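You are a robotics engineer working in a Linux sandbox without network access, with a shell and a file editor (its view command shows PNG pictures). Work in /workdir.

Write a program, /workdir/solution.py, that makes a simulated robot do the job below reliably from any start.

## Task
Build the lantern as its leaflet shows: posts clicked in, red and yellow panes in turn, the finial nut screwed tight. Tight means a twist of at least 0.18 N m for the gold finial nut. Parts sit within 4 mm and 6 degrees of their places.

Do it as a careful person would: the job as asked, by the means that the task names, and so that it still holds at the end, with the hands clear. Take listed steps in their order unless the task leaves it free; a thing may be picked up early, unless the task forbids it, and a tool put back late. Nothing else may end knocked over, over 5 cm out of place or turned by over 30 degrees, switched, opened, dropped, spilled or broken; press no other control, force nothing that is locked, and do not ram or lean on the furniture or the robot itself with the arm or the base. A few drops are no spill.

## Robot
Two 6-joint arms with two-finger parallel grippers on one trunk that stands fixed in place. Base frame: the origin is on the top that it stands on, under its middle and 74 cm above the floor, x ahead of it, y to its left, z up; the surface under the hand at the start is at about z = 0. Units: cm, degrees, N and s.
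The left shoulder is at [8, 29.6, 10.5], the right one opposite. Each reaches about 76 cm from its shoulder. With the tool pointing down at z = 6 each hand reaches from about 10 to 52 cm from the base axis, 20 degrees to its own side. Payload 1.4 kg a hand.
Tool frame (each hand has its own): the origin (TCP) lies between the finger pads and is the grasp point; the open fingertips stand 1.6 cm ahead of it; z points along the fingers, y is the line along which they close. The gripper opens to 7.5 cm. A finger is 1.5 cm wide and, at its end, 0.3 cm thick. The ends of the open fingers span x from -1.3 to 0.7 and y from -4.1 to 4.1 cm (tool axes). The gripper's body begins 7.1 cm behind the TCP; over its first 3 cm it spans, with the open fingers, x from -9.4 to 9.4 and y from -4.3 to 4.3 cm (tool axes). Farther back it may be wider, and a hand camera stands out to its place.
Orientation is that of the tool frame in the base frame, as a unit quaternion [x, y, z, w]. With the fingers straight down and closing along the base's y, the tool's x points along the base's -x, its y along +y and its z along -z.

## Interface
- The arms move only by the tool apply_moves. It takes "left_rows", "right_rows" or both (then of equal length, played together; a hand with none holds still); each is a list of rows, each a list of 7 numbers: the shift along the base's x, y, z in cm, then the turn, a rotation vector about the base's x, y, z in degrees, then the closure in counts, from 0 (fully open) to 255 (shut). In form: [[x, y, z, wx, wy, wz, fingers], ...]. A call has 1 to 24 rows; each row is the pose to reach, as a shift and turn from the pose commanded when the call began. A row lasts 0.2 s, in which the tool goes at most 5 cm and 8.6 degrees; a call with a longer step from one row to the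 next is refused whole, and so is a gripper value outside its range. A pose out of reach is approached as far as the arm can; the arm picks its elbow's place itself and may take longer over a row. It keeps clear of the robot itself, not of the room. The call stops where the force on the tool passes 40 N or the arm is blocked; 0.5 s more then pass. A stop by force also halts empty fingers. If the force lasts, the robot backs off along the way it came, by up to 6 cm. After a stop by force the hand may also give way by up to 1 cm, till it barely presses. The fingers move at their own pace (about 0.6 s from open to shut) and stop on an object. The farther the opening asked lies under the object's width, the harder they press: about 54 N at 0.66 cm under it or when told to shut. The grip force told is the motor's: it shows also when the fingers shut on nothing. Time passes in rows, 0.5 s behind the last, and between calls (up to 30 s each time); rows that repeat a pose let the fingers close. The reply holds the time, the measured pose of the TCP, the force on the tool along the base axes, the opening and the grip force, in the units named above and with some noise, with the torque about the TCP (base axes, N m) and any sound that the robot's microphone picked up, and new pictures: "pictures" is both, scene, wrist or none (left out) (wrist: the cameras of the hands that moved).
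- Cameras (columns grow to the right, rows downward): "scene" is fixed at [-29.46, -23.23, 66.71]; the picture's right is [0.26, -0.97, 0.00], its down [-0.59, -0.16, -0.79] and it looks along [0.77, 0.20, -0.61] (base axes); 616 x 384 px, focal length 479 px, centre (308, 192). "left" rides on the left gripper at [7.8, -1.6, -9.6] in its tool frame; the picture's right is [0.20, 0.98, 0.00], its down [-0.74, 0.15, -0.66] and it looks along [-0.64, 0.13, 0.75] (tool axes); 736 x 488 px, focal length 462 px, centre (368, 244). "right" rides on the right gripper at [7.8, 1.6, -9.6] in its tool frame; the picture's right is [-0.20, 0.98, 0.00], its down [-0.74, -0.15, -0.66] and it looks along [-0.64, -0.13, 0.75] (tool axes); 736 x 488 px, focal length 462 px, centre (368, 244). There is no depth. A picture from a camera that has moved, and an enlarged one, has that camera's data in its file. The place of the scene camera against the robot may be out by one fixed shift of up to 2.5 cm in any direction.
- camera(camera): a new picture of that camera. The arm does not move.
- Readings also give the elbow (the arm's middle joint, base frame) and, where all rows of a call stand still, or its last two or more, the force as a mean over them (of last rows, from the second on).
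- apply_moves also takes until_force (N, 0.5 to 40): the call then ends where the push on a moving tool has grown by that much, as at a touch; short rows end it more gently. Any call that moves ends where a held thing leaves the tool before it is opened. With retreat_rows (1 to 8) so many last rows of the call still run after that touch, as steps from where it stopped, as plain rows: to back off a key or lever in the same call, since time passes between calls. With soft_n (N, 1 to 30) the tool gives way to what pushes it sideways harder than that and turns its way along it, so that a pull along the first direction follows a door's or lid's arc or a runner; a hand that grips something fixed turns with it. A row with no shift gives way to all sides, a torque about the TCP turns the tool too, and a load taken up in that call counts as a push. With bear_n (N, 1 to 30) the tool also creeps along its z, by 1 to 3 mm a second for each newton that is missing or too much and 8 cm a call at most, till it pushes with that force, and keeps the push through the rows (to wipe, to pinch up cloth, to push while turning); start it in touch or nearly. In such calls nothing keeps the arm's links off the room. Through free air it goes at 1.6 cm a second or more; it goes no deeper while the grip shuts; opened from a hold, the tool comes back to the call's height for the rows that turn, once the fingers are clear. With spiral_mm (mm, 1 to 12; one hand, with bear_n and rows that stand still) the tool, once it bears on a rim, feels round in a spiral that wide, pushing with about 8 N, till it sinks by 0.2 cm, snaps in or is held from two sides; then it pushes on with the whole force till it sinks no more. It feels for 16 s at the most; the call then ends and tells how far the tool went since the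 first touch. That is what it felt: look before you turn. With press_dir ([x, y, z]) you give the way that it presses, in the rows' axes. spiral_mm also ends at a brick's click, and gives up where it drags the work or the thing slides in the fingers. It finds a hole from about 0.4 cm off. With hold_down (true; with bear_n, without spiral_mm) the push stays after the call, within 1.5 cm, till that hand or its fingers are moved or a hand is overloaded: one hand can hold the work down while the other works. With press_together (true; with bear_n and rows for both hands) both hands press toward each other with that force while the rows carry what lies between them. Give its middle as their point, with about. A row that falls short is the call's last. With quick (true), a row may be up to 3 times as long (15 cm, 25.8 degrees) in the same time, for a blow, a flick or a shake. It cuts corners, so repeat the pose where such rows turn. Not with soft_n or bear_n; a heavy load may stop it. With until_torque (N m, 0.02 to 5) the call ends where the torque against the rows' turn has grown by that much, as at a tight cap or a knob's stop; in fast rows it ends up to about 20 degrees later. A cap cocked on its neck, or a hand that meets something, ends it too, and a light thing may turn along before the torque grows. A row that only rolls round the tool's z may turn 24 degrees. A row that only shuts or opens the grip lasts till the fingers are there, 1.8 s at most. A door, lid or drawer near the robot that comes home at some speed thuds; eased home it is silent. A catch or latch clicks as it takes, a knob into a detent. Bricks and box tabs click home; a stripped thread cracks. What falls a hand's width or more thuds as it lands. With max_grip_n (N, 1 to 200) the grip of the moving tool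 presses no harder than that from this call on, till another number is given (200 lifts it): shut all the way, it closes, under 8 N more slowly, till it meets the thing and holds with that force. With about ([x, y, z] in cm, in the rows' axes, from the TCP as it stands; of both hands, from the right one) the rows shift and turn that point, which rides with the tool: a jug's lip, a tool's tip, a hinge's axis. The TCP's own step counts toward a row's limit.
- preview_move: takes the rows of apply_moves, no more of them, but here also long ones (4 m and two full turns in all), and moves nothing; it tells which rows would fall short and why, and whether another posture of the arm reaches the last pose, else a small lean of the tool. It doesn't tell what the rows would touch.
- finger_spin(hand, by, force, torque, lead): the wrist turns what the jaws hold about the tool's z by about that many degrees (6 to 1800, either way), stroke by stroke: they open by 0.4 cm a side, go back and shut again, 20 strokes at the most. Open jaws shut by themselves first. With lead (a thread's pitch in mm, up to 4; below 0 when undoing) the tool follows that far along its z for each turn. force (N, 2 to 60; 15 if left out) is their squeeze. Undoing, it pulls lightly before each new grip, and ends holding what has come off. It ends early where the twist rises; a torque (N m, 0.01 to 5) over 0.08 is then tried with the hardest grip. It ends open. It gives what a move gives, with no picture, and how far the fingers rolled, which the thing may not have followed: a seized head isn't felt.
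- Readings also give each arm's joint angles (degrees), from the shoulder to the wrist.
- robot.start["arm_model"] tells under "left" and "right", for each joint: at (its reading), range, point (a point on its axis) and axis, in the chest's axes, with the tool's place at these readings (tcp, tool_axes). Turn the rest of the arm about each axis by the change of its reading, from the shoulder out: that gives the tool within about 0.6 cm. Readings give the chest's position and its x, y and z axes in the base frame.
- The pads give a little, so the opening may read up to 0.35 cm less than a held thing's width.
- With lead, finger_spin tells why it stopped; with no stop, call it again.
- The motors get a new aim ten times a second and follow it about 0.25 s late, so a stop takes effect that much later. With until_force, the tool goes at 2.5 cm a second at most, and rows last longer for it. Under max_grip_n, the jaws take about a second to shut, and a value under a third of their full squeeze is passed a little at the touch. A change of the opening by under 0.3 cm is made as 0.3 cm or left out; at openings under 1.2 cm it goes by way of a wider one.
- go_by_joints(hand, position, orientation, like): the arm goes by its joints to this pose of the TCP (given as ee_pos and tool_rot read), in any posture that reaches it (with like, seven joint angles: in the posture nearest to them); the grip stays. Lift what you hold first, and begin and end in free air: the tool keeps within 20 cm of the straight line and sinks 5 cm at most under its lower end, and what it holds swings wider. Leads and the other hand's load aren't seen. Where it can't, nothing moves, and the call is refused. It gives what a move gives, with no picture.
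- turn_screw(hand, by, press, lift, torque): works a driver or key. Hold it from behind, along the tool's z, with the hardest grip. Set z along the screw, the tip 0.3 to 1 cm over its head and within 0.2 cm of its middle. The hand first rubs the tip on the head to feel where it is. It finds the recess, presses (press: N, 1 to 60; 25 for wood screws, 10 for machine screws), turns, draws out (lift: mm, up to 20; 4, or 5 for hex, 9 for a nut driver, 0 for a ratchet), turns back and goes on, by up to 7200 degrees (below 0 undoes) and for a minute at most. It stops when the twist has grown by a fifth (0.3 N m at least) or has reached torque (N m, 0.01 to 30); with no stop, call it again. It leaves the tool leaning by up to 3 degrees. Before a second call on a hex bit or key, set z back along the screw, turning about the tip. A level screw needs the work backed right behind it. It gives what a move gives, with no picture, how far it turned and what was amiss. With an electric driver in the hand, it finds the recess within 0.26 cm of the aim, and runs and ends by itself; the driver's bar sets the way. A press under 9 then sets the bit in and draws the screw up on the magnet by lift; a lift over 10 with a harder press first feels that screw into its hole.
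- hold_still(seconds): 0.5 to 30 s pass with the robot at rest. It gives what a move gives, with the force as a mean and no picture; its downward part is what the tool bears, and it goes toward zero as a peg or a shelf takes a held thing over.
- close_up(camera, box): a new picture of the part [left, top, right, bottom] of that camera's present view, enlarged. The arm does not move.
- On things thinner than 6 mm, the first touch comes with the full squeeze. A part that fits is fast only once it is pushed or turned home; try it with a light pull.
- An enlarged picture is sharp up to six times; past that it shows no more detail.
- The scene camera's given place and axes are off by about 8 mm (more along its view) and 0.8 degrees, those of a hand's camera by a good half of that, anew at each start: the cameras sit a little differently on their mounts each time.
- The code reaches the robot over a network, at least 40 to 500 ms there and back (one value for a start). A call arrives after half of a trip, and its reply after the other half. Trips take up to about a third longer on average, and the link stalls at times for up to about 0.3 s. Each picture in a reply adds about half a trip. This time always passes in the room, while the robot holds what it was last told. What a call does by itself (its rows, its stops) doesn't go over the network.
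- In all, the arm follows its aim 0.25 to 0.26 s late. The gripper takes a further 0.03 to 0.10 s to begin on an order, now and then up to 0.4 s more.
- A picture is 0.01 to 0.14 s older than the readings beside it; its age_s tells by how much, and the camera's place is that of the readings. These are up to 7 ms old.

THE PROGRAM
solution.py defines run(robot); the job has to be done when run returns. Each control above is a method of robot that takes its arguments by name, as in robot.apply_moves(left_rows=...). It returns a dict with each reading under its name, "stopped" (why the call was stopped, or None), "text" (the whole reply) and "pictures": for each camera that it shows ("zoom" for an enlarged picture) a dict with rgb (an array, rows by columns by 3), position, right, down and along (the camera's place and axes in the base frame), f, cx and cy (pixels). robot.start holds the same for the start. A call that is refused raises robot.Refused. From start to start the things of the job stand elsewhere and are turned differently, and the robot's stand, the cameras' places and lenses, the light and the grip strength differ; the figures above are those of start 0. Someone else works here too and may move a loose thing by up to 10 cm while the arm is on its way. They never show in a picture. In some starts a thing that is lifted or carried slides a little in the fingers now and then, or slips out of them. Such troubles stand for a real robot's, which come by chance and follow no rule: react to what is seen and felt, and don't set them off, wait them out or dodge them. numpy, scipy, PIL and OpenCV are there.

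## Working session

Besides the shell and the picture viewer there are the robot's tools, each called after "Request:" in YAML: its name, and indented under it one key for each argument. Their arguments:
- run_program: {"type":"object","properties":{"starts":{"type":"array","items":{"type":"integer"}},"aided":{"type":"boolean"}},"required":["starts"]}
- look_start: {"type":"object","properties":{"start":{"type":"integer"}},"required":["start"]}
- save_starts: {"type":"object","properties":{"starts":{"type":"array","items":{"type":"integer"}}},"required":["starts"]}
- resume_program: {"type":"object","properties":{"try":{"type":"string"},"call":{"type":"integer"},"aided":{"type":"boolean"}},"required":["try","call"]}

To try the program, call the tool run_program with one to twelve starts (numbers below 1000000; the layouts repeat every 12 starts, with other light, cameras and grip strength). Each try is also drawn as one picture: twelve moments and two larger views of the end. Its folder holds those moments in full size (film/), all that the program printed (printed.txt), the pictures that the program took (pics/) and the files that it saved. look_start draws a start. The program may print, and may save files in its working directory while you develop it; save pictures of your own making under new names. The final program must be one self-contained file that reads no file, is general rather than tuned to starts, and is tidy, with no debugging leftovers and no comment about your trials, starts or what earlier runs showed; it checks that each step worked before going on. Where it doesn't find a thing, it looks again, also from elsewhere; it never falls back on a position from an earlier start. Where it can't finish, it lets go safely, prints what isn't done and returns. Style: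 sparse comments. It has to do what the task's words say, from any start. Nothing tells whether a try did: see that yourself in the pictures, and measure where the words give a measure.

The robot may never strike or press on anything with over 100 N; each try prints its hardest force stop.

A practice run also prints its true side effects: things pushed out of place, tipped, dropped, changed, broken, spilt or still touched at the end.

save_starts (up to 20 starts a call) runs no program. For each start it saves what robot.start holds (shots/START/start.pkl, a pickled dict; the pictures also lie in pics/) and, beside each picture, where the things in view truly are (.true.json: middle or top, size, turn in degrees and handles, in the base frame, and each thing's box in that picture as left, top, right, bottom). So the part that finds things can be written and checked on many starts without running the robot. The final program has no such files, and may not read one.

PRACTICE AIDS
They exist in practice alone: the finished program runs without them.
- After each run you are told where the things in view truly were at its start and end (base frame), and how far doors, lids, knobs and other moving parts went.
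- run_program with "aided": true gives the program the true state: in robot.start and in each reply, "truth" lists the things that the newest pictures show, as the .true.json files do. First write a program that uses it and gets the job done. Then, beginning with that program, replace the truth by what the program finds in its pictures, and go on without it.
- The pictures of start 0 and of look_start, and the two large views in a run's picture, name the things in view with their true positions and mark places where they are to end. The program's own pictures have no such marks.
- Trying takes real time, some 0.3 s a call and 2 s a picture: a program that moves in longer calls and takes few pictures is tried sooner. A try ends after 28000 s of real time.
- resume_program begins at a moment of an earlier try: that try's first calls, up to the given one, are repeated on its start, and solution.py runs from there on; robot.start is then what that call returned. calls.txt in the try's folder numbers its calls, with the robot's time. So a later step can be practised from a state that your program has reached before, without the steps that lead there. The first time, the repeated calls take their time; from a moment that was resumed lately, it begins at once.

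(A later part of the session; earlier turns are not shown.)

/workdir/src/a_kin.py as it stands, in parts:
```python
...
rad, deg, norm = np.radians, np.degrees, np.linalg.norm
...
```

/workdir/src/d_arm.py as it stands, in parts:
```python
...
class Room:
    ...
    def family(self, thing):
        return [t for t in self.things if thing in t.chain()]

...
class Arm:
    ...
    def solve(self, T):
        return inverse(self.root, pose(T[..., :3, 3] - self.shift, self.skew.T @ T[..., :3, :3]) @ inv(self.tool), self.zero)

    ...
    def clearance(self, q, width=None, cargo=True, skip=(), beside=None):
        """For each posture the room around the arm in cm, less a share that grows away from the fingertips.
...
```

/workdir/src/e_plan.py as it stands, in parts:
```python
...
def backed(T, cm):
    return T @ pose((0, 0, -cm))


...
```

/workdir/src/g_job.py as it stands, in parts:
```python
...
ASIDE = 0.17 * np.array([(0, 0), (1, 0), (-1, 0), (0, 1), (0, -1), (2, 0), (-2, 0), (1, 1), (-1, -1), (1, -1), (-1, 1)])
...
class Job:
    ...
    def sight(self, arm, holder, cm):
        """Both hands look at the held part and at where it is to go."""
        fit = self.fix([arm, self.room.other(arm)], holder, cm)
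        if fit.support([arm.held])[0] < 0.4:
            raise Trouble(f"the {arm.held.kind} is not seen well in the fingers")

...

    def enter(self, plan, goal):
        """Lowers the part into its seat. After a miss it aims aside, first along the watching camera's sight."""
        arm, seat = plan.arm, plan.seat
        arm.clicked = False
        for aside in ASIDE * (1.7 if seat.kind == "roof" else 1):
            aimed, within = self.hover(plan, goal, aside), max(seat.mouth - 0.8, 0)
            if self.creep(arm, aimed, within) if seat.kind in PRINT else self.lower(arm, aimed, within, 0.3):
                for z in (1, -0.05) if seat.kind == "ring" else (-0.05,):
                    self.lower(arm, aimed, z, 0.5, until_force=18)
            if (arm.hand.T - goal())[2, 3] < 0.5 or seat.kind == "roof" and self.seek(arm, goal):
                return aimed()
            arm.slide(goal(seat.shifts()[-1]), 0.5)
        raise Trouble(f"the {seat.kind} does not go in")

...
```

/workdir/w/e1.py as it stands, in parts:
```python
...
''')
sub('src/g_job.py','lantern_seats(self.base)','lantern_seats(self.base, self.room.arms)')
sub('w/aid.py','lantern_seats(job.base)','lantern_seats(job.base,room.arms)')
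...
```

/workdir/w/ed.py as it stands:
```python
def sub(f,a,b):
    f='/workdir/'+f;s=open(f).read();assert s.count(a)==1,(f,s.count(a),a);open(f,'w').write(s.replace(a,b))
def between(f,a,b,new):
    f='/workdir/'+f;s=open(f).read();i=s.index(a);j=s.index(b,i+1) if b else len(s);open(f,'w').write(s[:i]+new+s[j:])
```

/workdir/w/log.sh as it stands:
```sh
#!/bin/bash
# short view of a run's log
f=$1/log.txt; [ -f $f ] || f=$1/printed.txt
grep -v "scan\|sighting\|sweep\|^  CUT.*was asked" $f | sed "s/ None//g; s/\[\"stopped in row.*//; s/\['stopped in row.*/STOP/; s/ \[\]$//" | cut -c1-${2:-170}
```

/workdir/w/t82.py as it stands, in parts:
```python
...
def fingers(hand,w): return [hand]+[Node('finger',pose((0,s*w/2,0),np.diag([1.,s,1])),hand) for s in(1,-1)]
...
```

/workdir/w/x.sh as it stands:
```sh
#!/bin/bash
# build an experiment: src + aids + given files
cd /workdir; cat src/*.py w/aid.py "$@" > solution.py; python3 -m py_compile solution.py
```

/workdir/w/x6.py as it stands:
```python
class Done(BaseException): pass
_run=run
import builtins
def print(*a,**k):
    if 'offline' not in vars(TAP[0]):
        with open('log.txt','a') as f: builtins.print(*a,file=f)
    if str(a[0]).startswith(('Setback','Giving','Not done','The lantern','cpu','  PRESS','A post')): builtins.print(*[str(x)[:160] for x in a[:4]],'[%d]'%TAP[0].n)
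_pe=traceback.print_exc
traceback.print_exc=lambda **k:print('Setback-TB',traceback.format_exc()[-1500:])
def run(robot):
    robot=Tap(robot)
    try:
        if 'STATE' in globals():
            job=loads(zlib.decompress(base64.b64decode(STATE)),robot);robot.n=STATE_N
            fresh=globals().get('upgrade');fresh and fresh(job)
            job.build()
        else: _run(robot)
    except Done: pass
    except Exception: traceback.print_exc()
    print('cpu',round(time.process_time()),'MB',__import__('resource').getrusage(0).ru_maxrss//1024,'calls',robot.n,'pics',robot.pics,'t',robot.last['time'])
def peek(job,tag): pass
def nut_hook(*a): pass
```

```bash
cd /workdir && sed -n 1,260p src/d_arm.py
```

```text
# ------------------------------------------------------------ keeping clear

# Upright bodies of each thing: half sizes in x and y, bottom, top, corner radius. The widest ones are six-sided.
BULK = {
    "base": [(9.2, 9.2, 0, DECK, 9.2), (0.4, 0.4, 0, 14.3, 0.4)],
    "roof": [(9.2, 9.2, 0, 1.5, 9.2), (5.5, 5.5, 0, 2.1, 5.5), (3, 3, 0, 2.9, 3), (1.8, 1.8, 0, 3.7, 1.8)],
    "post": [(0.68, 0.68, 0, 9, 0.68)], "red": [(2.55, 0.2, 0, 9.1, 0)], "yellow": [(2.55, 0.2, 0, 9.1, 0)],
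    "ring": [(2.07, 2.07, 0, 4.4, 2.07)], "nut": [(1.4, 1.4, 0, 3.7, 1.4)],
    "post rack": [(6, 9.5, 0, 2, 0)], "pane rack": [(8, 9.5, 0, 2, 0)],
    "trunk": [(5.3, 5.3, 0, 11, 5.3), (3, 3, 0, 150, 3)], "shoulder": [(5, 5, 0, 15, 5), (5.5, 10, 0, 1, 0), (5.5, 11, 4, 6, 3)]}
BIG = ("base", "roof", "post rack", "pane rack")
PANE_BALLS = [(x, 0, z, 0.35) for x in np.linspace(-2.25, 2.25, 6) for z in np.linspace(0.35, 8.7, 8)]
CARGO = {kind: np.array(balls, float) for kind, balls in {
    "post": [(0, 0, z, 0.7) for z in np.linspace(0.7, 8.3, 9)], "red": PANE_BALLS, "yellow": PANE_BALLS,
    "ring": [(*p, 1) for p in lathe([(1, 1.2), (3.4, 1.2)], 6)], "nut": [(0, 0, 1, 1.5), (0, 0, 2.5, 1.2)],
    "roof": [(*p, 0.8) for p in np.r_[lathe([(0.7, 8.4)], 30), lathe([(0.7, 5.5), (0.7, 2.5)], 12)]]}.items()}
FINGER_BALLS = np.array([
    (x, t / 2, z, max(t / 2, 0.25)) for z, back, front, t, n in [
        (1.35, -0.6, 0.3, 0.35, 3), (0.8, -1.1, 0.45, 0.45, 3), (0.2, -1.7, 0.45, 0.55, 4), (-0.5, -2.4, 0.35, 0.7, 4),
        (-1.3, -3.1, 0.2, 0.9, 4), (-2.2, -4, 0, 1.2, 4), (-3.2, -5, -0.2, 1.5, 4), (-4.3, -6.3, -0.4, 1.9, 4),
        (-5.6, -8.8, -0.6, 2.2, 5)] for x in np.linspace(back, front, n)])
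HAND_BALLS = np.array([(x, y, -7.9, 1.7) for x in (-8, -5.6, -3.2, -0.8) for y in (-5, -2.6, 0, 2.6, 5)]
                      + [(-4.4, 0, z, 3.5) for z in (-11, -14, -17, -20)] + [(x, 0, -12, 1.5) for x in (1, 3.5, 6)])
EASY = rad([(-88, -50, 40, 5, -64, -111), (88, 50, 150, 82, 64, 111)])
LEVER = np.array([45, 42, 35, 22, 18, 12])


def gap_to(thing, P):
    """Distance of points from a thing's bodies."""
    X = np.abs(apply(inv(thing.world()), P.reshape(-1, 3)) + (0, 0, 100)) - (0, 0, 100)
    best = np.full(len(X), 99.)
    for hx, hy, z0, z1, r in BULK[thing.kind]:
        a, b = X[:, 0] - hx + r, X[:, 1] - hy + r
        side = np.hypot(np.maximum(a, 0), np.maximum(b, 0)) + np.minimum(np.maximum(a, b), 0) - r
        if r > 9:
            side = np.maximum(0.866 * X[:, 0] + 0.5 * X[:, 1], X[:, 1]) - 0.88 * r
        end = np.maximum(z0 - X[:, 2], X[:, 2] - z1)
        best = np.minimum(best, np.hypot(np.maximum(side, 0), np.maximum(end, 0)) + np.minimum(np.maximum(side, end), 0))
    return best.reshape(P.shape[:-1])


def extent(things, margin=0):
    """Corners of boxes round the things."""
    return np.concatenate([apply(t.world(), block(2 * (hx + margin), 2 * (hy + margin), z0 - margin, z1 + margin))
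                           for t in things for hx, hy, z0, z1, _ in BULK[t.kind]])


def fence_round(points):
    return ConvexHull(np.asarray(points)[:, :2]).equations


def inside(fence, P):
    return -(P[..., :2] @ fence[:, :2].T + fence[:, 2]).max(-1)


class Room:
    """What is known to stand about, and the fences within which nothing else does."""

    def __init__(self, robot):
        self.arms = [Arm(robot, name, self) for name in HANDS]
        self.left, self.right = self.arms
        self.things, self.lost, self.seats = [], [], []
        self.fixed = [Node("trunk", np.eye(4))] + [Node("shoulder", pose(arm.root * (1, 1, 0))) for arm in self.arms]
        self.home = []
        for arm in self.arms:
            P, r = arm.balls(arm.q[None])
            self.home.append(np.concatenate([P[0] + r[:, None] * d for d in lathe([(0, 1)], 8)]))
        self.home = np.concatenate(self.home)
        self.kit, self.floor, self.whim = np.zeros((0, 3)), 14.3, 0
        self.widen([])

    def widen(self, things):
        """Takes the ground under these things into the fences."""
        for thing in things:
            hx, hy, _, _, r = BULK[thing.kind][0]
            rim = lathe([(0, r + 2.5)], 12) if r else rounded(2 * hx + 5, 2 * hy + 5, 2.5, 0, 1)
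            self.kit = np.r_[self.kit, apply(thing.world(), rim)]
        ground, low = np.r_[self.kit, block(20, 52, 0, 1, (2, 0))], self.home[self.home[:, 2] < 20]
        self.ground_fence, self.low_fence = fence_round(ground), fence_round(np.r_[ground, low[low[:, 0] > 25]])
        self.sides = (self.kit[:, 1] + 2).min(initial=-43.3), (self.kit[:, 1] - 2).max(initial=45)
        self.high_fence = fence_round(np.r_[self.kit, self.home, block(30, 78, 0, 1), block(1, 50, 0, 1, (58, 0))])

    def of(self, *kinds):
        return [t for t in self.things if t.kind in kinds]

    def obstacles(self):
        """All that stands about; a big thing that is lost counts where it was last seen."""
        return self.things + self.fixed + [t for t in self.lost if t.chain()[-1].kind in BIG and t.place.any()]

    def family(self, thing):
        return [t for t in self.things if thing in t.chain()]

    def lose(self, part):
        """Notes that a part is not where it was thought to be."""
        part.attach(None)
        self.things.remove(part)
        self.lost.append(part)
        self.unseat(part)

    def unseat(self, part):
        for seat in self.seats:
            if seat.part is part:
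                seat.part = None

    def other(self, arm):
        return self.right if arm is self.left else self.left

    def in_sight(self):
        return self.things + [n for arm in self.arms for n in (arm.camera, *arm.shape(arm.width))]


# -------------------------------------------------------------------- arms

class Arm:
    """One arm. Its readings differ from the truth: `hand` is the best estimate of the true tool pose."""

    def __init__(self, robot, name, room):
        self.robot, self.name, self.room = robot, name, room
        self.root = np.add(robot.start["arm_model"][name]["point"][0], robot.start["chest position"])
        self.root[2] = robot.start["chest position"][2]
        self.hand = Node("palm", np.eye(4))
        self.zero, self.tool, self.shift, self.skew = np.zeros(6), np.eye(4), np.zeros(3), np.eye(3)
        self.held, self.span, self.closure = None, 0, 0
        self.lens = np.array([robot.start["pictures"][name][k] for k in ("cx", "cy", "f")])
        self.read(robot.start)
        self.command, self.ahead = self.reading.copy(), deg(self.q[0])
        self.mount = inv(self.reading) @ camera_pose(robot.start["pictures"][name])
        self.camera = Node("lens", self.mount, self.hand)
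        self.random, self.clicked = np.random.default_rng(1), False

    def read(self, reply):
        get = lambda key: np.array(reply[f"{self.name}_{key}"], float)
        self.reading = pose(get("ee_pos"), Rotation.from_quat(get("tool_rot")).as_matrix())
        self.width, self.force, self.torque = float(get("width")), get("contact_force"), get("ft_torque")
        self.put(inverse(self.root, self.reading)[0])

    def shape(self, width):
        """The hand and its fingers at this opening."""
        return [self.hand] + [Node("finger", pose((0, s * width / 2, 0), np.diag([1., s, 1])), self.hand) for s in (1, -1)]

    def put(self, q):
        self.q, self.hand.T = q, self.true(q)[0]

    def true(self, q):
        T, joints = forward(self.root, q + self.zero)
        T = T @ self.tool
        return pose(T[..., :3, 3] + self.shift, self.skew @ T[..., :3, :3]), joints

    def trust(self):
        """Keeps what a fit found about the hand's pose."""
        T = self.true(self.q)[0]
        self.shift = self.shift + self.hand.place - T[:3, 3]
        self.skew = expm(logm(self.hand.T[:3, :3] @ T[:3, :3].T @ self.skew))

    def solve(self, T):
        return inverse(self.root, pose(T[..., :3, 3] - self.shift, self.skew.T @ T[..., :3, :3]) @ inv(self.tool), self.zero)

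    def to_read(self, T):
        """What the readings will show when the tool is truly at T."""
        return forward(self.root, self.solve(T)[0])[0]

    def balls(self, q, width=None, cargo=True):
        """Balls that fill the arm and what it carries; the arm's own big ones come first."""
        T, joints = self.true(q)
        width = self.width if width is None else width
        F = FINGER_BALLS + (0, width / 2, 0, 0)
        local = [[(*self.mount[:3, 3] - 1.2 * self.mount[:3, 2], 2.6)], HAND_BALLS, F, F * (1, -1, 1, 1)]
        if cargo and self.held:
            local.append(np.c_[apply(self.held.T, CARGO[self.held.kind][:, :3]), CARGO[self.held.kind][:, 3]])
        local = np.concatenate(local)
        shoulder, elbow, pitch, wrist = joints
        limbs = [a + s * (b - a) for a, b, ss in ((shoulder, elbow, (0.5, 0.75, 1)), (elbow, pitch, (0.2, 0.4, 0.6, 0.8, 1)),
                                                  (pitch, wrist, (0.5, 1))) for s in ss]
        limbs.append(wrist + 6.5 * unit(np.cross(wrist - pitch, np.cross(UP, shoulder - self.root))))
        P = np.concatenate([np.stack(limbs, -2), apply(T, local[:, :3])], -2)
        return P, np.r_[np.full(len(limbs), 4.), local[:, 3]]

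    def clearance(self, q, width=None, cargo=True, skip=(), beside=None):
        """For each posture the room around the arm in cm, less a share that grows away from the fingertips.

        beside: postures of the other arm to reckon with, if not its present one.
        """
        if len(q) > 500:
            return np.concatenate([self.clearance(half, width, cargo, skip, beside) for half in np.array_split(q, 2)])
        P, r = self.balls(q, width, cargo)
        room, big = self.room, r > 1.45
        grown = r + 0.8 * big
        gap = P[..., 2] - room.floor + 0.5 * (r < 0.27)
        for thing in room.obstacles():
            if thing not in skip and self.hand not in thing.chain():
                E = extent([thing])
                near = (np.abs(P - (E.max(0) + E.min(0)) / 2) < np.ptp(E, axis=0) / 2 + grown[:, None] + 4).all(-1)
                gap[near] = np.minimum(gap[near], gap_to(thing, P[near]))
        ground, low, high = (inside(fence, P) for fence in (room.ground_fence, room.low_fence, room.high_fence))
        z = P[..., 2]
        fence = np.min([np.maximum(ground, z - 6.5), np.maximum(low + np.maximum(z - 8, 0) / 3, z - 21), high], 0) + 2
        fence[:, :3] = 99
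        elbow_y = P[:, 2, 1] - np.outer((0, 4), np.cos(q[:, 1] + q[:, 2]) * np.sin(q[:, 0]))
        elbow_in = np.minimum(elbow_y - room.sides[0], room.sides[1] - elbow_y).min(0) - 4.2 - 3.5 * np.abs(np.cos(q[:, 0]))
        wrist_out = ((P[:, 9] - self.root) * turn(2, q[:, 0])[:, :, 0]).sum(1)
        upper, lens = unit(P[:, 2] - P[:, 0]), P[:, 11] - P[:, 2]
        lens_out = norm(lens - upper * np.clip((lens * upper).sum(1), -UPPER, 0)[:, None], axis=1) - 6.3
        gap = np.minimum(gap, fence) - grown
        gap = np.min([np.where(big | (gap > 0), gap, 10 * gap).min(-1), 4 * elbow_in, wrist_out - 6, 3 * lens_out], 0)
        other = room.other(self)
        for posture in [other.q] if beside is None else beside:
            Q, s = other.balls(posture[None])
            mine, theirs = (np.flatnonzero((k > 1.75) | (np.arange(len(k)) % 4 == 0)) for k in (r, s))
            between = cdist(P[:, mine].reshape(-1, 3), Q[0, theirs]) - s[theirs]
            gap = np.minimum(gap, (between.min(1).reshape(len(q), -1) - r[mine]).min(1) - 2.5)
        return gap

    def connect(self, ends):
        """Postures from one end to the other, clear of everything and high where they can be; or None."""
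        tight = np.minimum(self.clearance(ends) - 0.25, 1.5)

        def free(a, b):
            q = a + np.linspace(0, 1, int(norm((b - a) * LEVER) / 1.3) + 2)[:, None] * (b - a)
            need = np.minimum(1.5, (tight + 0.12 * norm((q[:, None] - ends) * LEVER, axis=2)).min(1))
            return all((self.clearance(q[k::3]) > need[k::3]).all() for k in range(min(3, len(q))))

        if norm((ends[1] - ends[0]) * LEVER) < 12 and free(*ends):
            return ends
        for scatter in (0.25, 0.5):
            s = np.clip(self.random.uniform(-0.3, 1.3, (400, 1)), 0, 1).repeat(6, 1)
            s[::3, 0] = self.random.permutation(s[::3, 0])
            q = ends[0] + s * (ends[1] - ends[0]) + self.random.normal(0, scatter, (400, 6)) * self.random.uniform(0.1, 1, (400, 1))
            q = np.clip(q, LOW + 0.08, HIGH - 0.08)[(np.abs(q[:, 4]) < 1.3) & (q[:, 2] > 0.6)]
            q = np.r_[ends, q[self.clearance(q) > 2]]
            low = np.clip(16.5 - self.lowest(q), 0, 12) / 3
            cost = (norm((q[:, None] - q) * LEVER, axis=2) + 3) * (1 + np.maximum(low[:, None], low))
            checked = set()
            for _ in range(40):
                before = dijkstra(cost, indices=1, return_predecessors=True)[1]
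                if before[0] < 0:
                    break
                path = [0]
                while path[-1] != 1:
                    path.append(before[path[-1]])
                for a, b in zip(path, path[1:]):
                    if (a, b) not in checked and not free(q[a], q[b]):
                        cost[a, b] = cost[b, a] = 0
                        break
                    checked.add((a, b))
                else:
                    return q[path]

    def way_out(self, q):
        """Short steps from a posture to one that is high up and has room around it."""
        way, gap = [q], self.clearance(q[None])[0]
        while len(way) < 25 and (gap < 2.5 or self.lowest(way[-1][None])[0] < 16):
            q = way[-1] + 2 * unit(self.random.normal(size=(80, 6))) / LEVER
            room = deg(np.minimum(q - LOW, HIGH - q).min(1))
            gaps = np.minimum(self.clearance(q), self.clearance((q + way[-1]) / 2) + 0.2)
            score = np.where((gaps > min(gap - 0.05, 1.5)) & (room > 2), 2 * np.minimum(gaps, 3) + self.lowest(q), -np.inf)
            if not np.isfinite(score.max()):
                break
            way.append(q[np.argmax(score)])
```

```bash
cd /workdir && cat src/b_shapes.py
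```

```text
# ------------------------------------------------------------------ shapes

# Brightness, redness and yellowness of each material against the table's (see tone).
TONES = {
    "table": (0, 0, 0), "wood": (-0.4, 0.28, -0.11), "post": (-0.66, 0.37, -0.05), "hole": (-1.05, 0.42, -0.11),
    "white": (0.17, -0.12, -0.15), "shade": (-0.3, -0.12, -0.15), "red": (-0.33, 0.9, -0.1), "yellow": (-0.24, 0.14, 0.67),
    "gold": (-0.27, 0.16, 0.6), "cream": (0.2, -0.09, -0.05), "tan": (0.03, -0.04, -0.005), "grey": (0.03, -0.075, -0.09),
    "hand": (-0.57, -0.08, -0.13), "unknown": (0, 0, 0)}
MATERIAL = {name: i for i, name in enumerate(TONES)}
TONE = np.array(list(TONES.values()))
DECK, CIRCLE, APOTHEM, ROOF_SEAT, NUT_SEAT, ROD_TOP = 2.6, 7.23, 6.26, 9.9, 13.5, 14.3
RACK_SLOTS = list(product((-4.3, 4.3), (-7.5, 0, 7.5)))


class Piece:
    """A convex piece of a thing. Marks lie on a surface; quiet pieces only hide others."""

    def __init__(self, points, material, mark=False, quiet=False):
        self.points = P = np.asarray(points, float)
        self.material, self.mark, self.quiet = MATERIAL[material], mark, quiet or material == "unknown"
        hull = ConvexHull(P)
        self.planes = np.unique(np.round(hull.equations, 4), axis=0)
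        face = np.repeat(np.arange(len(hull.simplices)), 3)
        other = hull.neighbors.ravel()
        n1, n2 = hull.equations[face, :3], hull.equations[other, :3]
        keep = (face < other) & ((n1 * n2).sum(1) < 0.99995)
        self.ends = hull.simplices[:, [[1, 2], [0, 2], [0, 1]]].reshape(-1, 2)[keep]
        self.n1, self.n2 = n1[keep], n2[keep]
        self.centre = (P.min(0) + P.max(0)) / 2
        self.radius = norm(P - self.centre, axis=1).max()


def lathe(profile, n=24, at=(0, 0)):
    a = np.arange(n) * 2 * np.pi / n
    return np.array([(at[0] + r * np.cos(t), at[1] + r * np.sin(t), z) for z, r in profile for t in a])


def block(x, y, z0, z1, at=(0, 0)):
    return np.array([(at[0] + i * x / 2, at[1] + j * y / 2, z) for i in (-1, 1) for j in (-1, 1) for z in (z0, z1)])


def rounded(x, y, r, z0, z1):
    corner = lathe([(z0, r), (z1, r)], 8)
    return np.concatenate([corner + (i * (x / 2 - r), j * (y / 2 - r), 0) for i in (-1, 1) for j in (-1, 1)])


SHAPE = {
    "base": [Piece(lathe([(0.1, 9.4), (0.76, 9.4), (0.82, 9.34)], 6), "wood"),
             Piece(lathe([(0.3, 8.95), (DECK - 0.06, 8.95), (DECK, 8.89)], 6), "wood"),
             Piece(lathe([(DECK, 0.38), (ROD_TOP - 0.15, 0.38), (ROD_TOP, 0.26)], 16), "gold")]
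    + [Piece(lathe([(DECK - 0.02, 0.56), (DECK - 0.01, 0.56)], 16, (CIRCLE, 0)) @ rz(a).T, "hole", mark=True)
       for a in range(0, 360, 60)]
    + [Piece(block(0.51, 5.28, DECK - 0.02, DECK - 0.01, (APOTHEM, 0)) @ rz(a).T, "hole", mark=True)
       for a in range(30, 360, 60)],
    "roof": [Piece(lathe([(0, 9.41), (1.1, 9.41)], 6), "wood"),
             Piece(lathe([(1.1, 9.41), (1.4, 3)], 6), "red"),
             Piece(lathe([(1.3, 5.5), (2.7, 1.9)], 6), "red", quiet=True),
             Piece(lathe([(2.1, 1.9), (3.58, 1.9)]), "red", quiet=True),
             Piece(lathe([(3.58, 1.9), (3.6, 1.9)]), "gold"),
             Piece(lathe([(3.6, 0.5), (3.61, 0.5)], 16), "hole", mark=True)],
    "post": [Piece(lathe(profile, 16), "post") for profile in (
        [(0, 0.3), (0.15, 0.44), (1.2, 0.44)], [(1.2, 0.675), (2.4, 0.675), (2.6, 0.565)],
        [(2.6, 0.565), (2.8, 0.675), (3.05, 0.675), (3.3, 0.605)], [(3.3, 0.605), (6.9, 0.605)],
        [(6.9, 0.605), (7.15, 0.675), (7.4, 0.675), (7.6, 0.565)], [(7.6, 0.565), (7.8, 0.675), (8.9, 0.675), (9, 0.575)])],
    "red": [Piece(block(5.06, 0.39, 0, 9.1), "red")],
    "yellow": [Piece(block(5.06, 0.39, 0, 9.1), "yellow")],
    "nut": [Piece(lathe([(0, 1.37), (1.44, 1.37)]), "gold"),
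            Piece(lathe([(1.44, 0.58), (1.86, 0.97), (2.42, 1.19), (3, 1.07), (3.7, 0.32)]), "gold")],
    "post rack": [Piece(rounded(12, 19, 0.4, 0.17, 2), "white")],
    "pane rack": [Piece(rounded(16, 19, 0.4, 0.17, 2), "white")]
    + [Piece(block(5.28, 0.51, 1.89, 1.9, at), "shade", mark=True) for at in RACK_SLOTS],
    "finger": [Piece([(0.75, -0.08, 1.39), (0.75, 0.17, 1.39), (-0.51, -0.09, 1.38), (-0.51, 0.25, 1.38),
                      (0.79, 0.05, -1.31), (0.79, 0.63, -1.31), (-1.7, 0.4, -1.31)], "hand"),
               Piece([(-0.51, -0.09, 1.38), (0.79, 0.05, -1.31), (0.79, 0.63, -1.31), (-4.39, 0.12, -2.87), (-4.8, 1, -2.87),
                      (0.79, 2.2, -5.09), (0.23, 2.52, -6.77), (0.2, 0.4, -6.77), (-6.2, 0.5, -6.77), (-6.2, 1.8, -6.77)], "hand")],
    "palm": [Piece(points, "unknown") for points in (
        block(10.4, 9, -9.4, -6.7, (-4.3, 0)), block(11, 13, -7.4, -6.4, (-4.4, 0)), block(4, 4, -6.7, -4.9, (-7.8, 0)),
        lathe([(-24, 3.6), (-9, 3.2)], 8, (-4.4, 0)), block(7, 1.2, -12.6, -11.3, (2, 0)))],
    "lens": [Piece(block(3.6, 3.6, -3.4, 0), "unknown")]}


def discs(*rows):
    return [Piece(lathe([(z0, r), (z1, r)], 24 if r > 1 else 16), material, mark=r < 1) for z0, z1, r, material in rows]


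# The ring's faces are bright only where they look up, so it has a shape for standing, lying and standing upside down.
RING = {1: discs((0, 1.4, 2.1, "grey"), (1.4, 4.38, 2, "tan"), (4.38, 4.4, 2, "cream"), (4.4, 4.41, 0.5, "gold")),
        0: discs((0, 0.02, 2.1, "tan"), (0.02, 1.4, 2.1, "white"), (1.4, 4.38, 2, "cream"), (4.38, 4.4, 2, "tan")),
        -1: discs((-0.01, 0, 0.5, "hand"), (0, 0.02, 2.1, "white"), (0.02, 1.4, 2.1, "grey"), (1.4, 4.4, 2, "tan"))}
```

```bash
cd /workdir && sed -n 1,82p src/e_plan.py; sed -n 103,262p src/e_plan.py
```

```text
# ------------------------------------------------------ grasps and regrasps

class Hold:
    """One way to grip a part. Pinches: height on the part, offset across it, depth along the fingers, merit.

    use: "final" if it will do for the lantern, "stopover" if it won't, "fallen" if it is only for a part that lies about.
    low: how far below the pinch the fingertips may feel for the table.
    """

    def __init__(self, pinches, width, opening, grip, leans=(-65, 65), headings=(0,), liked=10, rolls=(0,), use="final", low=0):
        self.width, self.opening, self.grip, self.use, self.low = width, opening, grip, use, low
        found = [(pose((x, 0, z), pointing(a, lean)) @ pose((0, 0, -depth), rz(roll)), merit - abs(lean - liked) / 15 - abs(roll) / 5)
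                 for z, x, depth, merit in pinches for lean in range(leans[0], leans[1] + 1, 5) for a in headings for roll in rolls]
        self.poses, self.merit = (np.array(column) for column in zip(*found))
        self.height = pinches[0][0]


PANE_HOLDS = [Hold([(z, x, 0.4, merit - abs(x) / 2) for z, merit in ((8.1, 0), (8.7, -1.5)) for x in (-1.2, -0.6, 0, 0.6, 1.2)],
                   0.39, 2.4, 40),
              Hold([(7.9, 0, 0.3, 0)], 5.06, 6.8, 12, headings=(90,), use="stopover"),
              Hold([(z, 0, 1.6, z / 4 - 5) for z in (7.9, 6.2, 4.5, 2.9, 1.2)], 5.06, 6.8, 20, (-130, 130), (90,), use="fallen", low=0.2),
              Hold([(z, 0, 0.9, 0) for z in (7.9, 6.2, 4.5, 2.9, 1.2)], 5.06, 6.8, 20, (-150, 150), (90,), use="fallen"),
              Hold([(z, x, 0.7, -1) for z, x in ((1, 0), (1, -1.7), (1, 1.7), (4.5, -1.7), (4.5, 1.7), (8.1, -1.7), (8.1, 1.7))],
                   0.39, 2, 40, (-180, 175), use="fallen")]
HOLDS = {"post": [Hold([(7.9, 0, 0.1, 0)], 1.35, 3.4, 200),
                  Hold([(z, 0, 1.15, -3 - abs(z - 6)) for z in (6, 7.9, 4, 2)], 1.3, 2.7, 200, (-150, 150), use="fallen", low=0.2)],
         "red": PANE_HOLDS, "yellow": PANE_HOLDS,
         "ring": [Hold([(3.2, 0, 0.7, 0), (3.7, 0, 0.9, -1)], 4, 6.4, 20),
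                  Hold([(2.6, 0, 0.7, -3)], 4, 6.4, 20, (-140, 140), liked=0, use="fallen")],
         "roof": [Hold([(3.3, 0, 0.9, 0)], 3.7, 6, 200, headings=(0, 15, 30, 45))],
         "nut": [Hold([(0.9, 0, 1.2, 0), (1.1, 0, 1.1, -0.5)], 2.7, 4.6, 200, (10, 35), liked=20, low=0.6),
                 Hold([(0.9, 0, 1.2, 5)], 2.8, 5.2, 30, (-140, 140), liked=0, rolls=(-16, 0, 16), use="stopover")]}
TURNS = {"post": 36, "red": 2, "yellow": 2, "ring": 36, "roof": 6, "nut": 36}
FIRST_TURN, LIFTS = 60, pose([(0, 0, 1.5), (0, 0, 3)])
Plan = namedtuple("Plan", "score arm hold grasp pick place seat")


def alike(kind):
    """The turns about a part's axis that change nothing."""
    return pose(R=rz(np.arange(TURNS[kind]) * 360 / TURNS[kind]))


def backed(T, cm):
    return T @ pose((0, 0, -cm))


def weakest(*scores):
    """A chain's score: near that of its weakest link, but the others count a little."""
    return 2 - 3 * np.logaddexp.reduce(-np.array(scores) / 3)


class Seat:
    """A place for a part, on a holder or on the table.

    way: shifts from there on the way in. mouth: how much higher the part rests if it misses.
    poses: the part's allowed poses in the seat's frame. settled: the pose that it takes once let go.
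    turns: angles through which the hand has to turn the part there.
    """

    def __init__(self, kind, holder, T, way, mouth=0, poses=None, settled=None, turns=()):
        self.kind, self.holder, self.node = kind, holder, Node(None, T, holder)
        self.way, self.mouth, self.settled, self.turns = np.array(way, float), mouth, settled, turns
        self.part, self.loose = None, False
        self.poses = alike(kind) if poses is None else poses

    def takes(self, part):
        """Whether the seat is empty and made for such a part; a rack's slots take panes of either colour."""
        return not self.part and (part.kind == self.kind or part.kind == "yellow" and self.holder.kind == "pane rack")

    def twin(self):
        """The same place, as a stopover."""
        return Seat(self.kind, self.holder, self.node.T, self.way, self.mouth)

    def shifts(self):
        return self.way @ self.holder.world()[:3, :3].T if self.holder else self.way

    def moves(self):
        return [*pose(self.shifts()), *(orbit(np.eye(4), self.node.place, a) for a in self.turns)]


class Planner:
    """Chooses arm and grasp, and where no single grasp will do, a place to set the part down in between."""

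    def __init__(self, room, part):
        self.room, self.part = room, part
        self.holds = [hold for hold in HOLDS[part.kind] if hold.use != "fallen" or part.parent is None]

    def ease(self, arm, hold, T, moves):
        """For tool poses T that hold the part, how easy it is to come, hold and leave; -inf where it can't."""
        over = shifted(T, 0.5 * UP) if hold.low and hold.use == "fallen" else T
        stages = [(over, hold.opening, 0), (backed(T, 2.5), hold.opening, 0.3), (backed(T, 5), hold.opening, 0.5)]
        stages += [(over, hold.width, 0.25)] + [(move @ T, hold.width, 0) for move in moves]
        solved, other = [arm.solve(S) for S, _, _ in stages], self.room.other(arm)
        parked = [other.solve(other.parking())[0]]
        room, bent = np.min([r for _, r in solved], 0), np.abs(solved[0][0])
        tips = apply(T, block(1.3, hold.opening + 0.6, 1.5, 1.55, (0.1, 0)))[..., 2].min(-1)
        from_above = (T[..., 2, 2] < -0.2) & (tips > (-1 if hold.low else 0.1))
        ok = np.nonzero((room > 1) & (bent[..., 0] < 1.65) & (bent[..., 4] < 1.25) & from_above)
        gap, least = np.full(len(ok[0]), 1.2), -0.6 - min(self.room.whim, 0.6)
        for k, ((q, _), (_, width, more)) in enumerate(zip(solved, stages)):
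            live = gap > least
            if live.any():
                gap[live] = np.minimum(gap[live], arm.clearance(q[ok][live], width, False, [self.part], parked[:k == 2]) - more)
        score, last_resort = np.full(room.shape, -np.inf), (gap < 0.05) | (room[ok] < 3)
        score[ok] = np.where(gap > least, 3 * gap + np.minimum(room[ok], 12) / 4 - bent[ok][:, 4] - 10 * last_resort, -np.inf)
        return score

    def options(self, poses, moves=LIFTS, among=None, final=False):
        """For each arm and hold: the ease of each grasp with the part in the best of these poses, and the tool's pose."""
        found = {}
        for arm in self.room.arms:
            for hold in self.holds:
                T = poses[None] @ hold.poses[:, None]
                score = np.full(T.shape[:2], -np.inf)
                wanted = np.isfinite(among[arm, hold][0]) if among else np.ones(len(T), bool)
                if wanted.any() and (hold.use == "final" or not final):
                    score[wanted] = self.ease(arm, hold, T[wanted], moves)
                found[arm, hold] = score.max(1), T[np.arange(len(T)), score.argmax(1)]
        return found

    def as_held(self, arm, hold, seat):
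        """The best way into a seat with the grasp that the hand has now."""
        T = seat.node.world() @ seat.poses @ inv(self.part.T)
        score = self.ease(arm, hold, T, seat.moves())
        return Plan(score.max(), arm, hold, None, None, T[score.argmax()], seat)

    def link(self, picks, places, seat):
        plans = []
        for (arm, hold), (a, pick) in picks.items():
            b, place = places[arm, hold]
            score = hold.merit + a + b + arm.random.normal(0, self.room.whim, len(a))
            k = np.argmax(score)
            plans.append(Plan(score[k], arm, hold, hold.poses[k], pick[k], place[k], seat))
        return max(plans, key=lambda plan: plan.score)

    def into(self, seat, picks=None, final=False):
        return self.options(seat.node.world() @ seat.poses, seat.moves(), picks, final)

    def out_of(self, T):
        return self.options(T @ alike(self.part.kind))

    def in_place(self, seat):
        """The best grasp of the part as it sits in its seat."""
        picks = self.options(self.part.world() @ alike(self.part.kind), seat.moves()[1:], final=True)
        return self.link(picks, picks, seat)

    def direct(self, seat):
        self.picks = self.out_of(self.part.world())
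        return self.link(self.picks, self.into(seat, self.picks, True), seat)

    def detour(self, seat, spares):
        """The first move of the best chain of two or three."""
        end, stops = self.into(seat, final=True), []
        for spare in spares:
            leave = self.out_of(spare.node.world() @ (spare.poses[0] if spare.settled is None else spare.settled))
            stops.append((self.link(self.picks, self.into(spare, self.picks), spare), leave, self.link(leave, end, seat).score))
        chains = [(weakest(first.score, last), first) for first, _, last in stops]
        if max((score for score, _ in chains), default=-np.inf) < 2:
            for second, _, last in stops:
                if np.isfinite(last):
                    come = self.into(second.seat)
                    chains += [(weakest(first.score, self.link(leave, come, None).score, last) - 1, first) for first, leave, _ in stops]
        score, first = max(chains, key=lambda chain: chain[0], default=(-np.inf, None))
        return first and first._replace(score=score)

    def openness(self, P):
        """Rates places on the table by the room round them and by how easy they are to reach."""
        room = self.room
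        gap = np.min([gap_to(t, P) - 2 * (extent([t])[:, 2].max() > 5) for t in room.obstacles() if t is not self.part], 0)
        gap = np.minimum(gap, inside(room.ground_fence, P) - 2)
        reach = np.min([np.abs(norm(P[..., :2] - arm.root[:2], axis=-1) - 31) for arm in room.arms], 0)
        return gap, np.minimum(gap, 12) - np.maximum(reach - 7, 0) / 2

    def free_spots(self, n):
        P = spots(np.arange(12, 54, 2), np.arange(-36, 37, 2), 0.5)
        gap, score = self.openness(P)
        score, found = np.where(gap > 3, score, -np.inf), []
        while len(found) < n and np.isfinite(score.max()):
            found.append(P[np.argmax(score)] * (1, 1, 0))
            score[norm(P - found[-1], axis=1) < 7] = -np.inf
        return found

    def pushes(self, n=3000):
        """Level pushes of the part toward open table: where the fingertips start, their shift, and what it is worth."""
        room, part, random = self.room, self.part, self.room.left.random
        B, r = apply(part.world(), CARGO[part.kind][:, :3]), CARGO[part.kind][:, 3]
        way, length = rz(random.uniform(0, 360, n))[:, :, 0], random.uniform(3, 14, (n, 1))
        met = B[random.integers(len(B), size=n)]
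        behind = met[:, None] - way[:, None] * np.arange(0.5, 11, 0.25)[:, None]
        tip = behind[np.arange(n), np.argmax(gap_to(part, behind) > 1.2, 1)]
        tip[:, 2] = np.maximum(met[:, 2] - 0.3, 0.25)
        moved = B + (way * length)[:, None, None] * np.linspace(0, 1, 7)[:, None, None]
        gap = np.min([gap_to(t, moved) - r for t in room.obstacles() if t is not part], 0).min(2)
        jammed = np.maximum(min(gap[0, 0], 0) - gap.min(1), 0)
        to_go = cdist(moved[:, -1].mean(1), self.free_spots(6) or [B[0]]).min(1)
        worth = (np.minimum(self.openness(moved[:, -1] * (1, 1, 0))[1].min(1), 4) / 2 - to_go / 2 - 6 * jammed
                 - norm(np.cross(met - B.mean(0), way), axis=1) + random.normal(0, room.whim, n))
        return tip, way * (length + 0.8), worth

    def shove(self):
        """The best push that an arm can do with its fingers shut: arm, first pose and shift; or None."""
        tips, shifts, worths = self.pushes()
        strokes, k = [], np.repeat(np.argsort(-worths)[:1200], 25)
        for arm in self.room.arms:
            other, draw = self.room.other(arm), lambda a, b: arm.random.uniform(a, b, len(k))
            R = pointing(heading(tips[k] - arm.root) + draw(-120, 120), draw(-40, 65)) @ turn(0, draw(-0.6, 0.6))
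            T, shift, worth = pose(tips[k] - 1.6 * R[:, :, 2], R), shifts[k], worths[k] - R[:, 2, 2]
            stages = [(shifted(T, s * shift + z * UP), [self.part]) for s, z in ((1, 0.4), (0.6, 0.4), (0.3, 0.4), (1, 3))]
            for S, skip in [(backed(shifted(T, 0.4 * UP), cm), []) for cm in (0, 2.5, 5)] + stages:
                q, space = arm.solve(S)
                worth[(space < 3) | (np.abs(q[:, 0]) > 1.65) | (np.abs(q[:, 4]) > 1.2)] = -np.inf
                live = np.flatnonzero(np.isfinite(worth))
                if len(live):
                    gap = arm.clearance(q[live], 0, False, skip, [other.solve(other.parking())[0]])
                    worth[live] += np.where(gap > -0.2, np.minimum(gap, 1) - 1, -np.inf) / 2
            strokes.append((worth.max(), arm, T[worth.argmax()], shift[worth.argmax()]))
        best = max(strokes, key=lambda stroke: stroke[0])
        return best[1:] if np.isfinite(best[0]) else None

    def table_seats(self, many, tilts=(90,)):
        """Places on the table; a post or pane is put down with one of these tilts, and comes to lie flat."""
        kind, seats, way = self.part.kind, [], [(0, 0, 3), (0, 0, 1)]
        for spot in self.free_spots(12 if many else 4):
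            arm = min(self.room.arms, key=lambda arm: norm(spot - arm.root))
            turned = [pose(spot, rz(heading(arm.root - spot) + a)) for a in (range(0, 360, 40) if many else (0, 70, -70))]
            if kind == "roof" or kind == "ring" and self.part.axis[2] > 0.7:
                seats.append(Seat(kind, None, pose(spot), way))
            elif kind in ("ring", "nut"):
                tipped = [pose((0, 0, 0.43 * BULK[kind][0][0]), rz(a) @ ry(t)) for t in (-26, 26) for a in range(0, 360, 15)]
                seats.append(Seat(kind, None, pose(spot), way, poses=np.array(tipped), settled=np.eye(4)))
                rims = [np.eye(4)] + [pose((0, 0, 1.05), ry(30))] * (kind == "ring")
                poses = np.concatenate([T @ LYING[kind] @ TWOFOLD for T in rims])
                seats += [Seat(kind, None, T, way, poses=poses, settled=LYING[kind]) for T in turned]
            else:
                poses = np.concatenate([pose(LYING[kind][:3, 3] + z * UP, ry(t - 90) @ LYING[kind][:3, :3]) @ TWOFOLD
                                        for t in tilts for z in (0, 0.8)[:1 + (kind != "post")]])
                seats += [Seat(kind, None, T @ TWOFOLD[1], way, poses=poses, settled=LYING[kind]) for T in turned]
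        return seats
```

```bash
cd /workdir && cp -r src w/src_bak21 && python3 - <<'E'
import sys
sys.path.insert(0,'w')
from ed import *
sub('src/g_job.py','''    def enter(self, plan, goal):
        """Lowers the part into its seat. After a miss it aims aside, first along the watching camera's sight."""
        arm, seat = plan.arm, plan.seat
        arm.clicked = False
        for aside in ASIDE * (1.7 if seat.kind == "roof" else 1):
''','''    def cramped(self, plan, T):
        """Whether the arm lacks the room to back off from the pose T, as when the part has swung far in the fingers."""
        q = plan.arm.solve(backed(T, 5)[None])[0]
        gap = plan.arm.clearance(q, cargo=False, skip=self.room.family(plan.seat.holder), beside=[])[0]
        print("  room", round(gap, 1), deg(q[0]).round())  #D
        return gap < -2.5

    def enter(self, plan, goal):
        """Lowers the part into its seat. After a miss it aims aside, first along the watching camera's sight."""
        arm, seat = plan.arm, plan.seat
        arm.clicked = False
        for aside in ASIDE * (1.7 if seat.kind == "roof" else 1):
            if self.cramped(plan, goal()):
                break
''')
E
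w/log.sh runs/064_start423 200 | sed -n '205,246p'; cat src/a_kin.py | sed -n '95,143p'
```

```text
  watch 543 14.1 [[ 9.  5. 28.]] [-49. -18. 115.  54. -18. -68.]
  [525] fix base: 0.92:124/0.98:64 all 0.93:421 | 0.70:171/1.00:49 all 0.82:582 palm(2.0,0.4) palm(1.9,0.2) yellow(0.6,0.2) base(0.2,0.3)
  [531] fix base: 0.92:144/0.97:30 all 0.93:455 | 0.68:155/0.97:35 all 0.80:549 | 0.59:82/0.98:121 all 0.88:682 palm(1.7,0.3) palm(2.1,0.3) yellow(0.6,0.4) base(0.4,0.1)
  miss [0.19 0.7 ]
  [545] creep 0.7 at [-0.05  0.02  0.68] right lag [-2.2  0.9  1.8] F [ 0.1 -0.3  0.8] tq [0.   0.01 0.03] w 0.31
  [546] lower -0.1 at [ 0.   -0.03 -0.05] right lag [-2.2  0.6  1.8] F [-0.1  0.3  3.6] tq [-0.07  0.12  0.03] w 0.31
  [550] fix base: 0.95:137 all 0.94:456 | 0.68:156 all 0.81:549 palm(1.3,0.3) palm(1.8,0.3) base(0.1,0.2)
  confirm yellow [ 0.98 80.83] 0.04 0.4
CHECKPOINT 550 t=706
YELLOW DETOUR [ 35.3 -26.1   0.5] 5.6 right lean 30.0 30.0
  [555] fix pane rack: 1.00:7 all 1.00:81 palm(6.5,0.5) pane rack(0.6,0.3)
  [558] fix pane rack: 0.98:45 all 0.99:150 palm(0.5,0.2) pane rack(0.1,0.3)
  [560] closed right lag [-1.  -0.1  0.6] F [-0.9  0.  -0.9] tq [-0.02 -0.02  0.01] w 5.06
  watch 584 12.7 [[17.  4. 25.]] [-47.   4.  94.  41. -31. -26.]
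  [567] fix pane rack: 0.99:108/1.00:110 all 1.00:219 | 0.99:251/1.00:80 all 0.99:332 palm(2.5,0.7) palm(1.9,0.3) yellow(1.4,1.0) pane rack(0.2,0.1)
  [573] fix pane rack: 1.00:156/1.00:111 all 1.00:268 | 0.98:242/1.00:73 all 0.98:316 | 0.98:272/1.00:134 all 0.99:407 palm(0.5,0.1) palm(0.1,0.1) yellow(1.3,1.0) pane rack(0.2,0.0)
  miss [0.14 0.51]
  [586] creep 0.7 at [0.51 0.11 1.31] right lag [10.7  0.9  7.6] F [1.9 0.1 7.9] tq [0.08 0.05 0.05] w 5.06
  [591] fix pane rack: 1.00:151/1.00:112 all 1.00:263 | 0.97:229/0.98:79 all 0.97:308 | 0.98:254/0.99:138 all 0.98:393 palm(0.7,0.1) palm(0.2,0.0) yellow(11.7,8.8) pane rack(0.2,0.0)
  miss [0.21 9.11]
  [596] fix pane rack: 0.99:142/1.00:113 all 1.00:255 | 0.99:239/0.99:69 all 0.99:309 | 0.99:279/0.98:123 all 0.98:403 palm(0.5,0.1) palm(0.4,0.0) yellow(0.9,0.7) pane rack(0.2,0.0)
  miss [0.18 0.48]
  [604] creep 0.7 at [0.3  0.01 1.44] right lag [4.1 1.1 5.6] F [3.2 0.6 5.2] tq [-0.01  0.06  0.02] w 5.04
  [609] fix pane rack: 0.99:126/0.99:112 all 0.99:238 | 1.00:242/0.98:59 all 0.99:302 | 0.99:269/0.98:107 all 0.99:376 palm(0.2,0.1) palm(0.1,0.0) yellow(4.7,3.5) pane rack(0.1,0.0)
  miss [0.14 3.4 ]
  [614] fix pane rack: 1.00:124/1.00:112 all 1.00:236 | 0.98:240/1.00:66 all 0.99:307 | 0.98:276/1.00:120 all 0.99:396 palm(0.8,0.1) palm(0.2,0.0) yellow(0.5,0.5) pane rack(0.3,0.1)
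  miss [0.06 0.47]
  [622] creep 0.7 at [0.34 0.05 1.44] right lag [4.9 0.5 6.4] F [2.3 0.1 5. ] tq [-0.06  0.12  0.04] w 5.04
  [627] fix pane rack: 1.00:117/1.00:114 all 1.00:231 | 0.98:228/0.99:70 all 0.98:299 | 0.98:253/0.99:122 all 0.99:376 palm(0.8,0.1) palm(0.4,0.1) yellow(6.8,5.1) pane rack(0.4,0.1)
  miss [0.2  5.23]
  [632] fix pane rack: 0.97:98/0.99:112 all 0.98:211 | 0.98:243/1.00:66 all 0.99:310 | 0.98:268/1.00:113 all 0.99:382 palm(0.6,0.1) palm(0.2,0.1) yellow(0.2,0.4) pane rack(0.3,0.1)
  miss [0.08 0.25]
  [640] creep 0.7 at [0.17 0.06 1.45] right lag [3.6 1.2 5.9] F [ 1.9 -0.5  4.6] tq [-0.03  0.09  0.02] w 5.04
  [645] fix pane rack: 1.00:94/0.99:114 all 1.00:209 | 0.98:228/1.00:65 all 0.99:293 | 0.98:246/1.00:116 all 0.99:363 palm(0.9,0.2) palm(0.5,0.1) yellow(4.6,3.5) pane rack(0.3,0.1)
  miss [0.06 3.23]
  [650] fix pane rack: 0.98:93/0.99:113 all 0.99:207 | 0.98:241/1.00:63 all 0.99:304 | 0.99:278/1.00:111 all 0.99:390 palm(0.7,0.2) palm(0.5,0.1) yellow(0.3,0.3) pane rack(0.2,0.0)
  miss [0.05 0.21]
  [658] creep 0.7 at [ 0.24 -0.02  1.44] right lag [3.1 0.1 6.2] F [1.5 0.2 4. ] tq [-0.04  0.12  0.  ] w 5.04
  [663] fix pane rack: 0.98:94/0.98:118 all 0.98:213 | 0.98:229/1.00:64 all 0.99:294 | 0.98:257/1.00:113 all 0.98:370 palm(0.4,0.1) palm(0.1,0.0) yellow(5.2,3.8) pane rack(0.1,0.0)
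  miss [0.1  3.86]
  [667] fix pane rack: 0.97:91/0.97:119 all 0.97:211 | 1.00:239/1.00:61 all 1.00:300 | 0.99:278/1.00:108 all 0.99:387 palm(1.1,0.1) palm(0.3,0.1) yellow(0.1,0.3) pane rack(0.3,0.0)
  miss [0.13 0.59]
    s = np.arange(1, n + 1)[:, None] / n
    return pose(A[:3, 3] + s * (B[:3, 3] - A[:3, 3]), expm(s * logm(B[:3, :3] @ A[:3, :3].T)) @ A[:3, :3])


def pointing(head, lean):
    """Tool axes with level jaws, the fingers leaning from straight down toward the heading."""
    return rz(head) @ ry(-np.asarray(lean, float)) @ DOWN


# -------------------------------------------------------------- kinematics

SHOULDER, UPPER, FORE, BEND, WRIST = 2.0, 26.41, 25.22, rad(13.74), 7.41
WRIST_IN_TOOL = np.array([-4.406, 0, -16.62])
LEVEL = np.array([[0., 0, 1], [0, 1, 0], [-1, 0, 0]])
LOW = rad([-145, -88, 2, -88, -88, -118])
HIGH = rad([145, 118, 175, 88, 88, 118])


def forward(root, q):
    """Tool pose, and the places of shoulder, elbow, pitch joint and wrist."""
    q = np.moveaxis(q, -1, 0)
    fore = q[1] + q[2] - np.pi / 2
    pitch = fore + q[3]
    one = np.ones_like(pitch)
    r = np.cumsum([SHOULDER * one, UPPER * np.sin(q[1]), FORE * np.cos(fore - BEND), WRIST * np.cos(pitch)], 0)
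    z = np.cumsum([0 * one, UPPER * np.cos(q[1]), -FORE * np.sin(fore - BEND), -WRIST * np.sin(pitch)], 0)
    joints = np.stack([r * np.cos(q[0]), r * np.sin(q[0]), z], -1) + root
    R = turn(2, q[0]) @ turn(1, pitch) @ turn(2, q[4]) @ turn(0, q[5]) @ LEVEL
    return pose(joints[3] - R @ WRIST_IN_TOOL, R), joints


def inverse(root, T, zero=0):
    """Joint angles, and the room left to the nearest limit in degrees (below 0: out of reach)."""
    R = T[..., :3, :3]
    W = T[..., :3, 3] + R @ WRIST_IN_TOOL - root
    yaw = np.arctan2(W[..., 1], W[..., 0])
    M = turn(2, -yaw) @ R @ LEVEL.T
    pitch = np.arctan2(-M[..., 2, 0], M[..., 0, 0])
    pitch = np.where(pitch < -np.pi / 2, pitch + 2 * np.pi, pitch)
    reach = np.hypot(W[..., 0], W[..., 1])
    r, z = reach - SHOULDER - WRIST * np.cos(pitch), W[..., 2] + WRIST * np.sin(pitch)
    d = np.hypot(r, z)
    knee = np.arccos(np.clip((d * d - UPPER ** 2 - FORE ** 2) / (2 * UPPER * FORE), -1, 1))
    lift = np.arctan2(r, z) - np.arctan2(FORE * np.sin(knee), UPPER + FORE * np.cos(knee))
    elbow = knee + BEND
    q = np.stack([yaw, lift, elbow, pitch - lift - elbow + np.pi / 2, np.arcsin(np.clip(M[..., 1, 0], -1, 1)),
                  np.arctan2(-M[..., 1, 2], M[..., 1, 1])], -1) - zero
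    room = deg(np.minimum(q - LOW, HIGH - q).min(-1))
    return q, np.minimum(room, np.minimum(5 * (UPPER + FORE - 0.3 - d), 3 * (reach - 6)))
```

```bash
cd /workdir && w/x.sh w/x6.py && python3 -m py_compile solution.py && grep -c cramped solution.py && df -h /workdir | tail -1
```

```text
2
/dev/vda        252G  4.1G   78G   6% /
```

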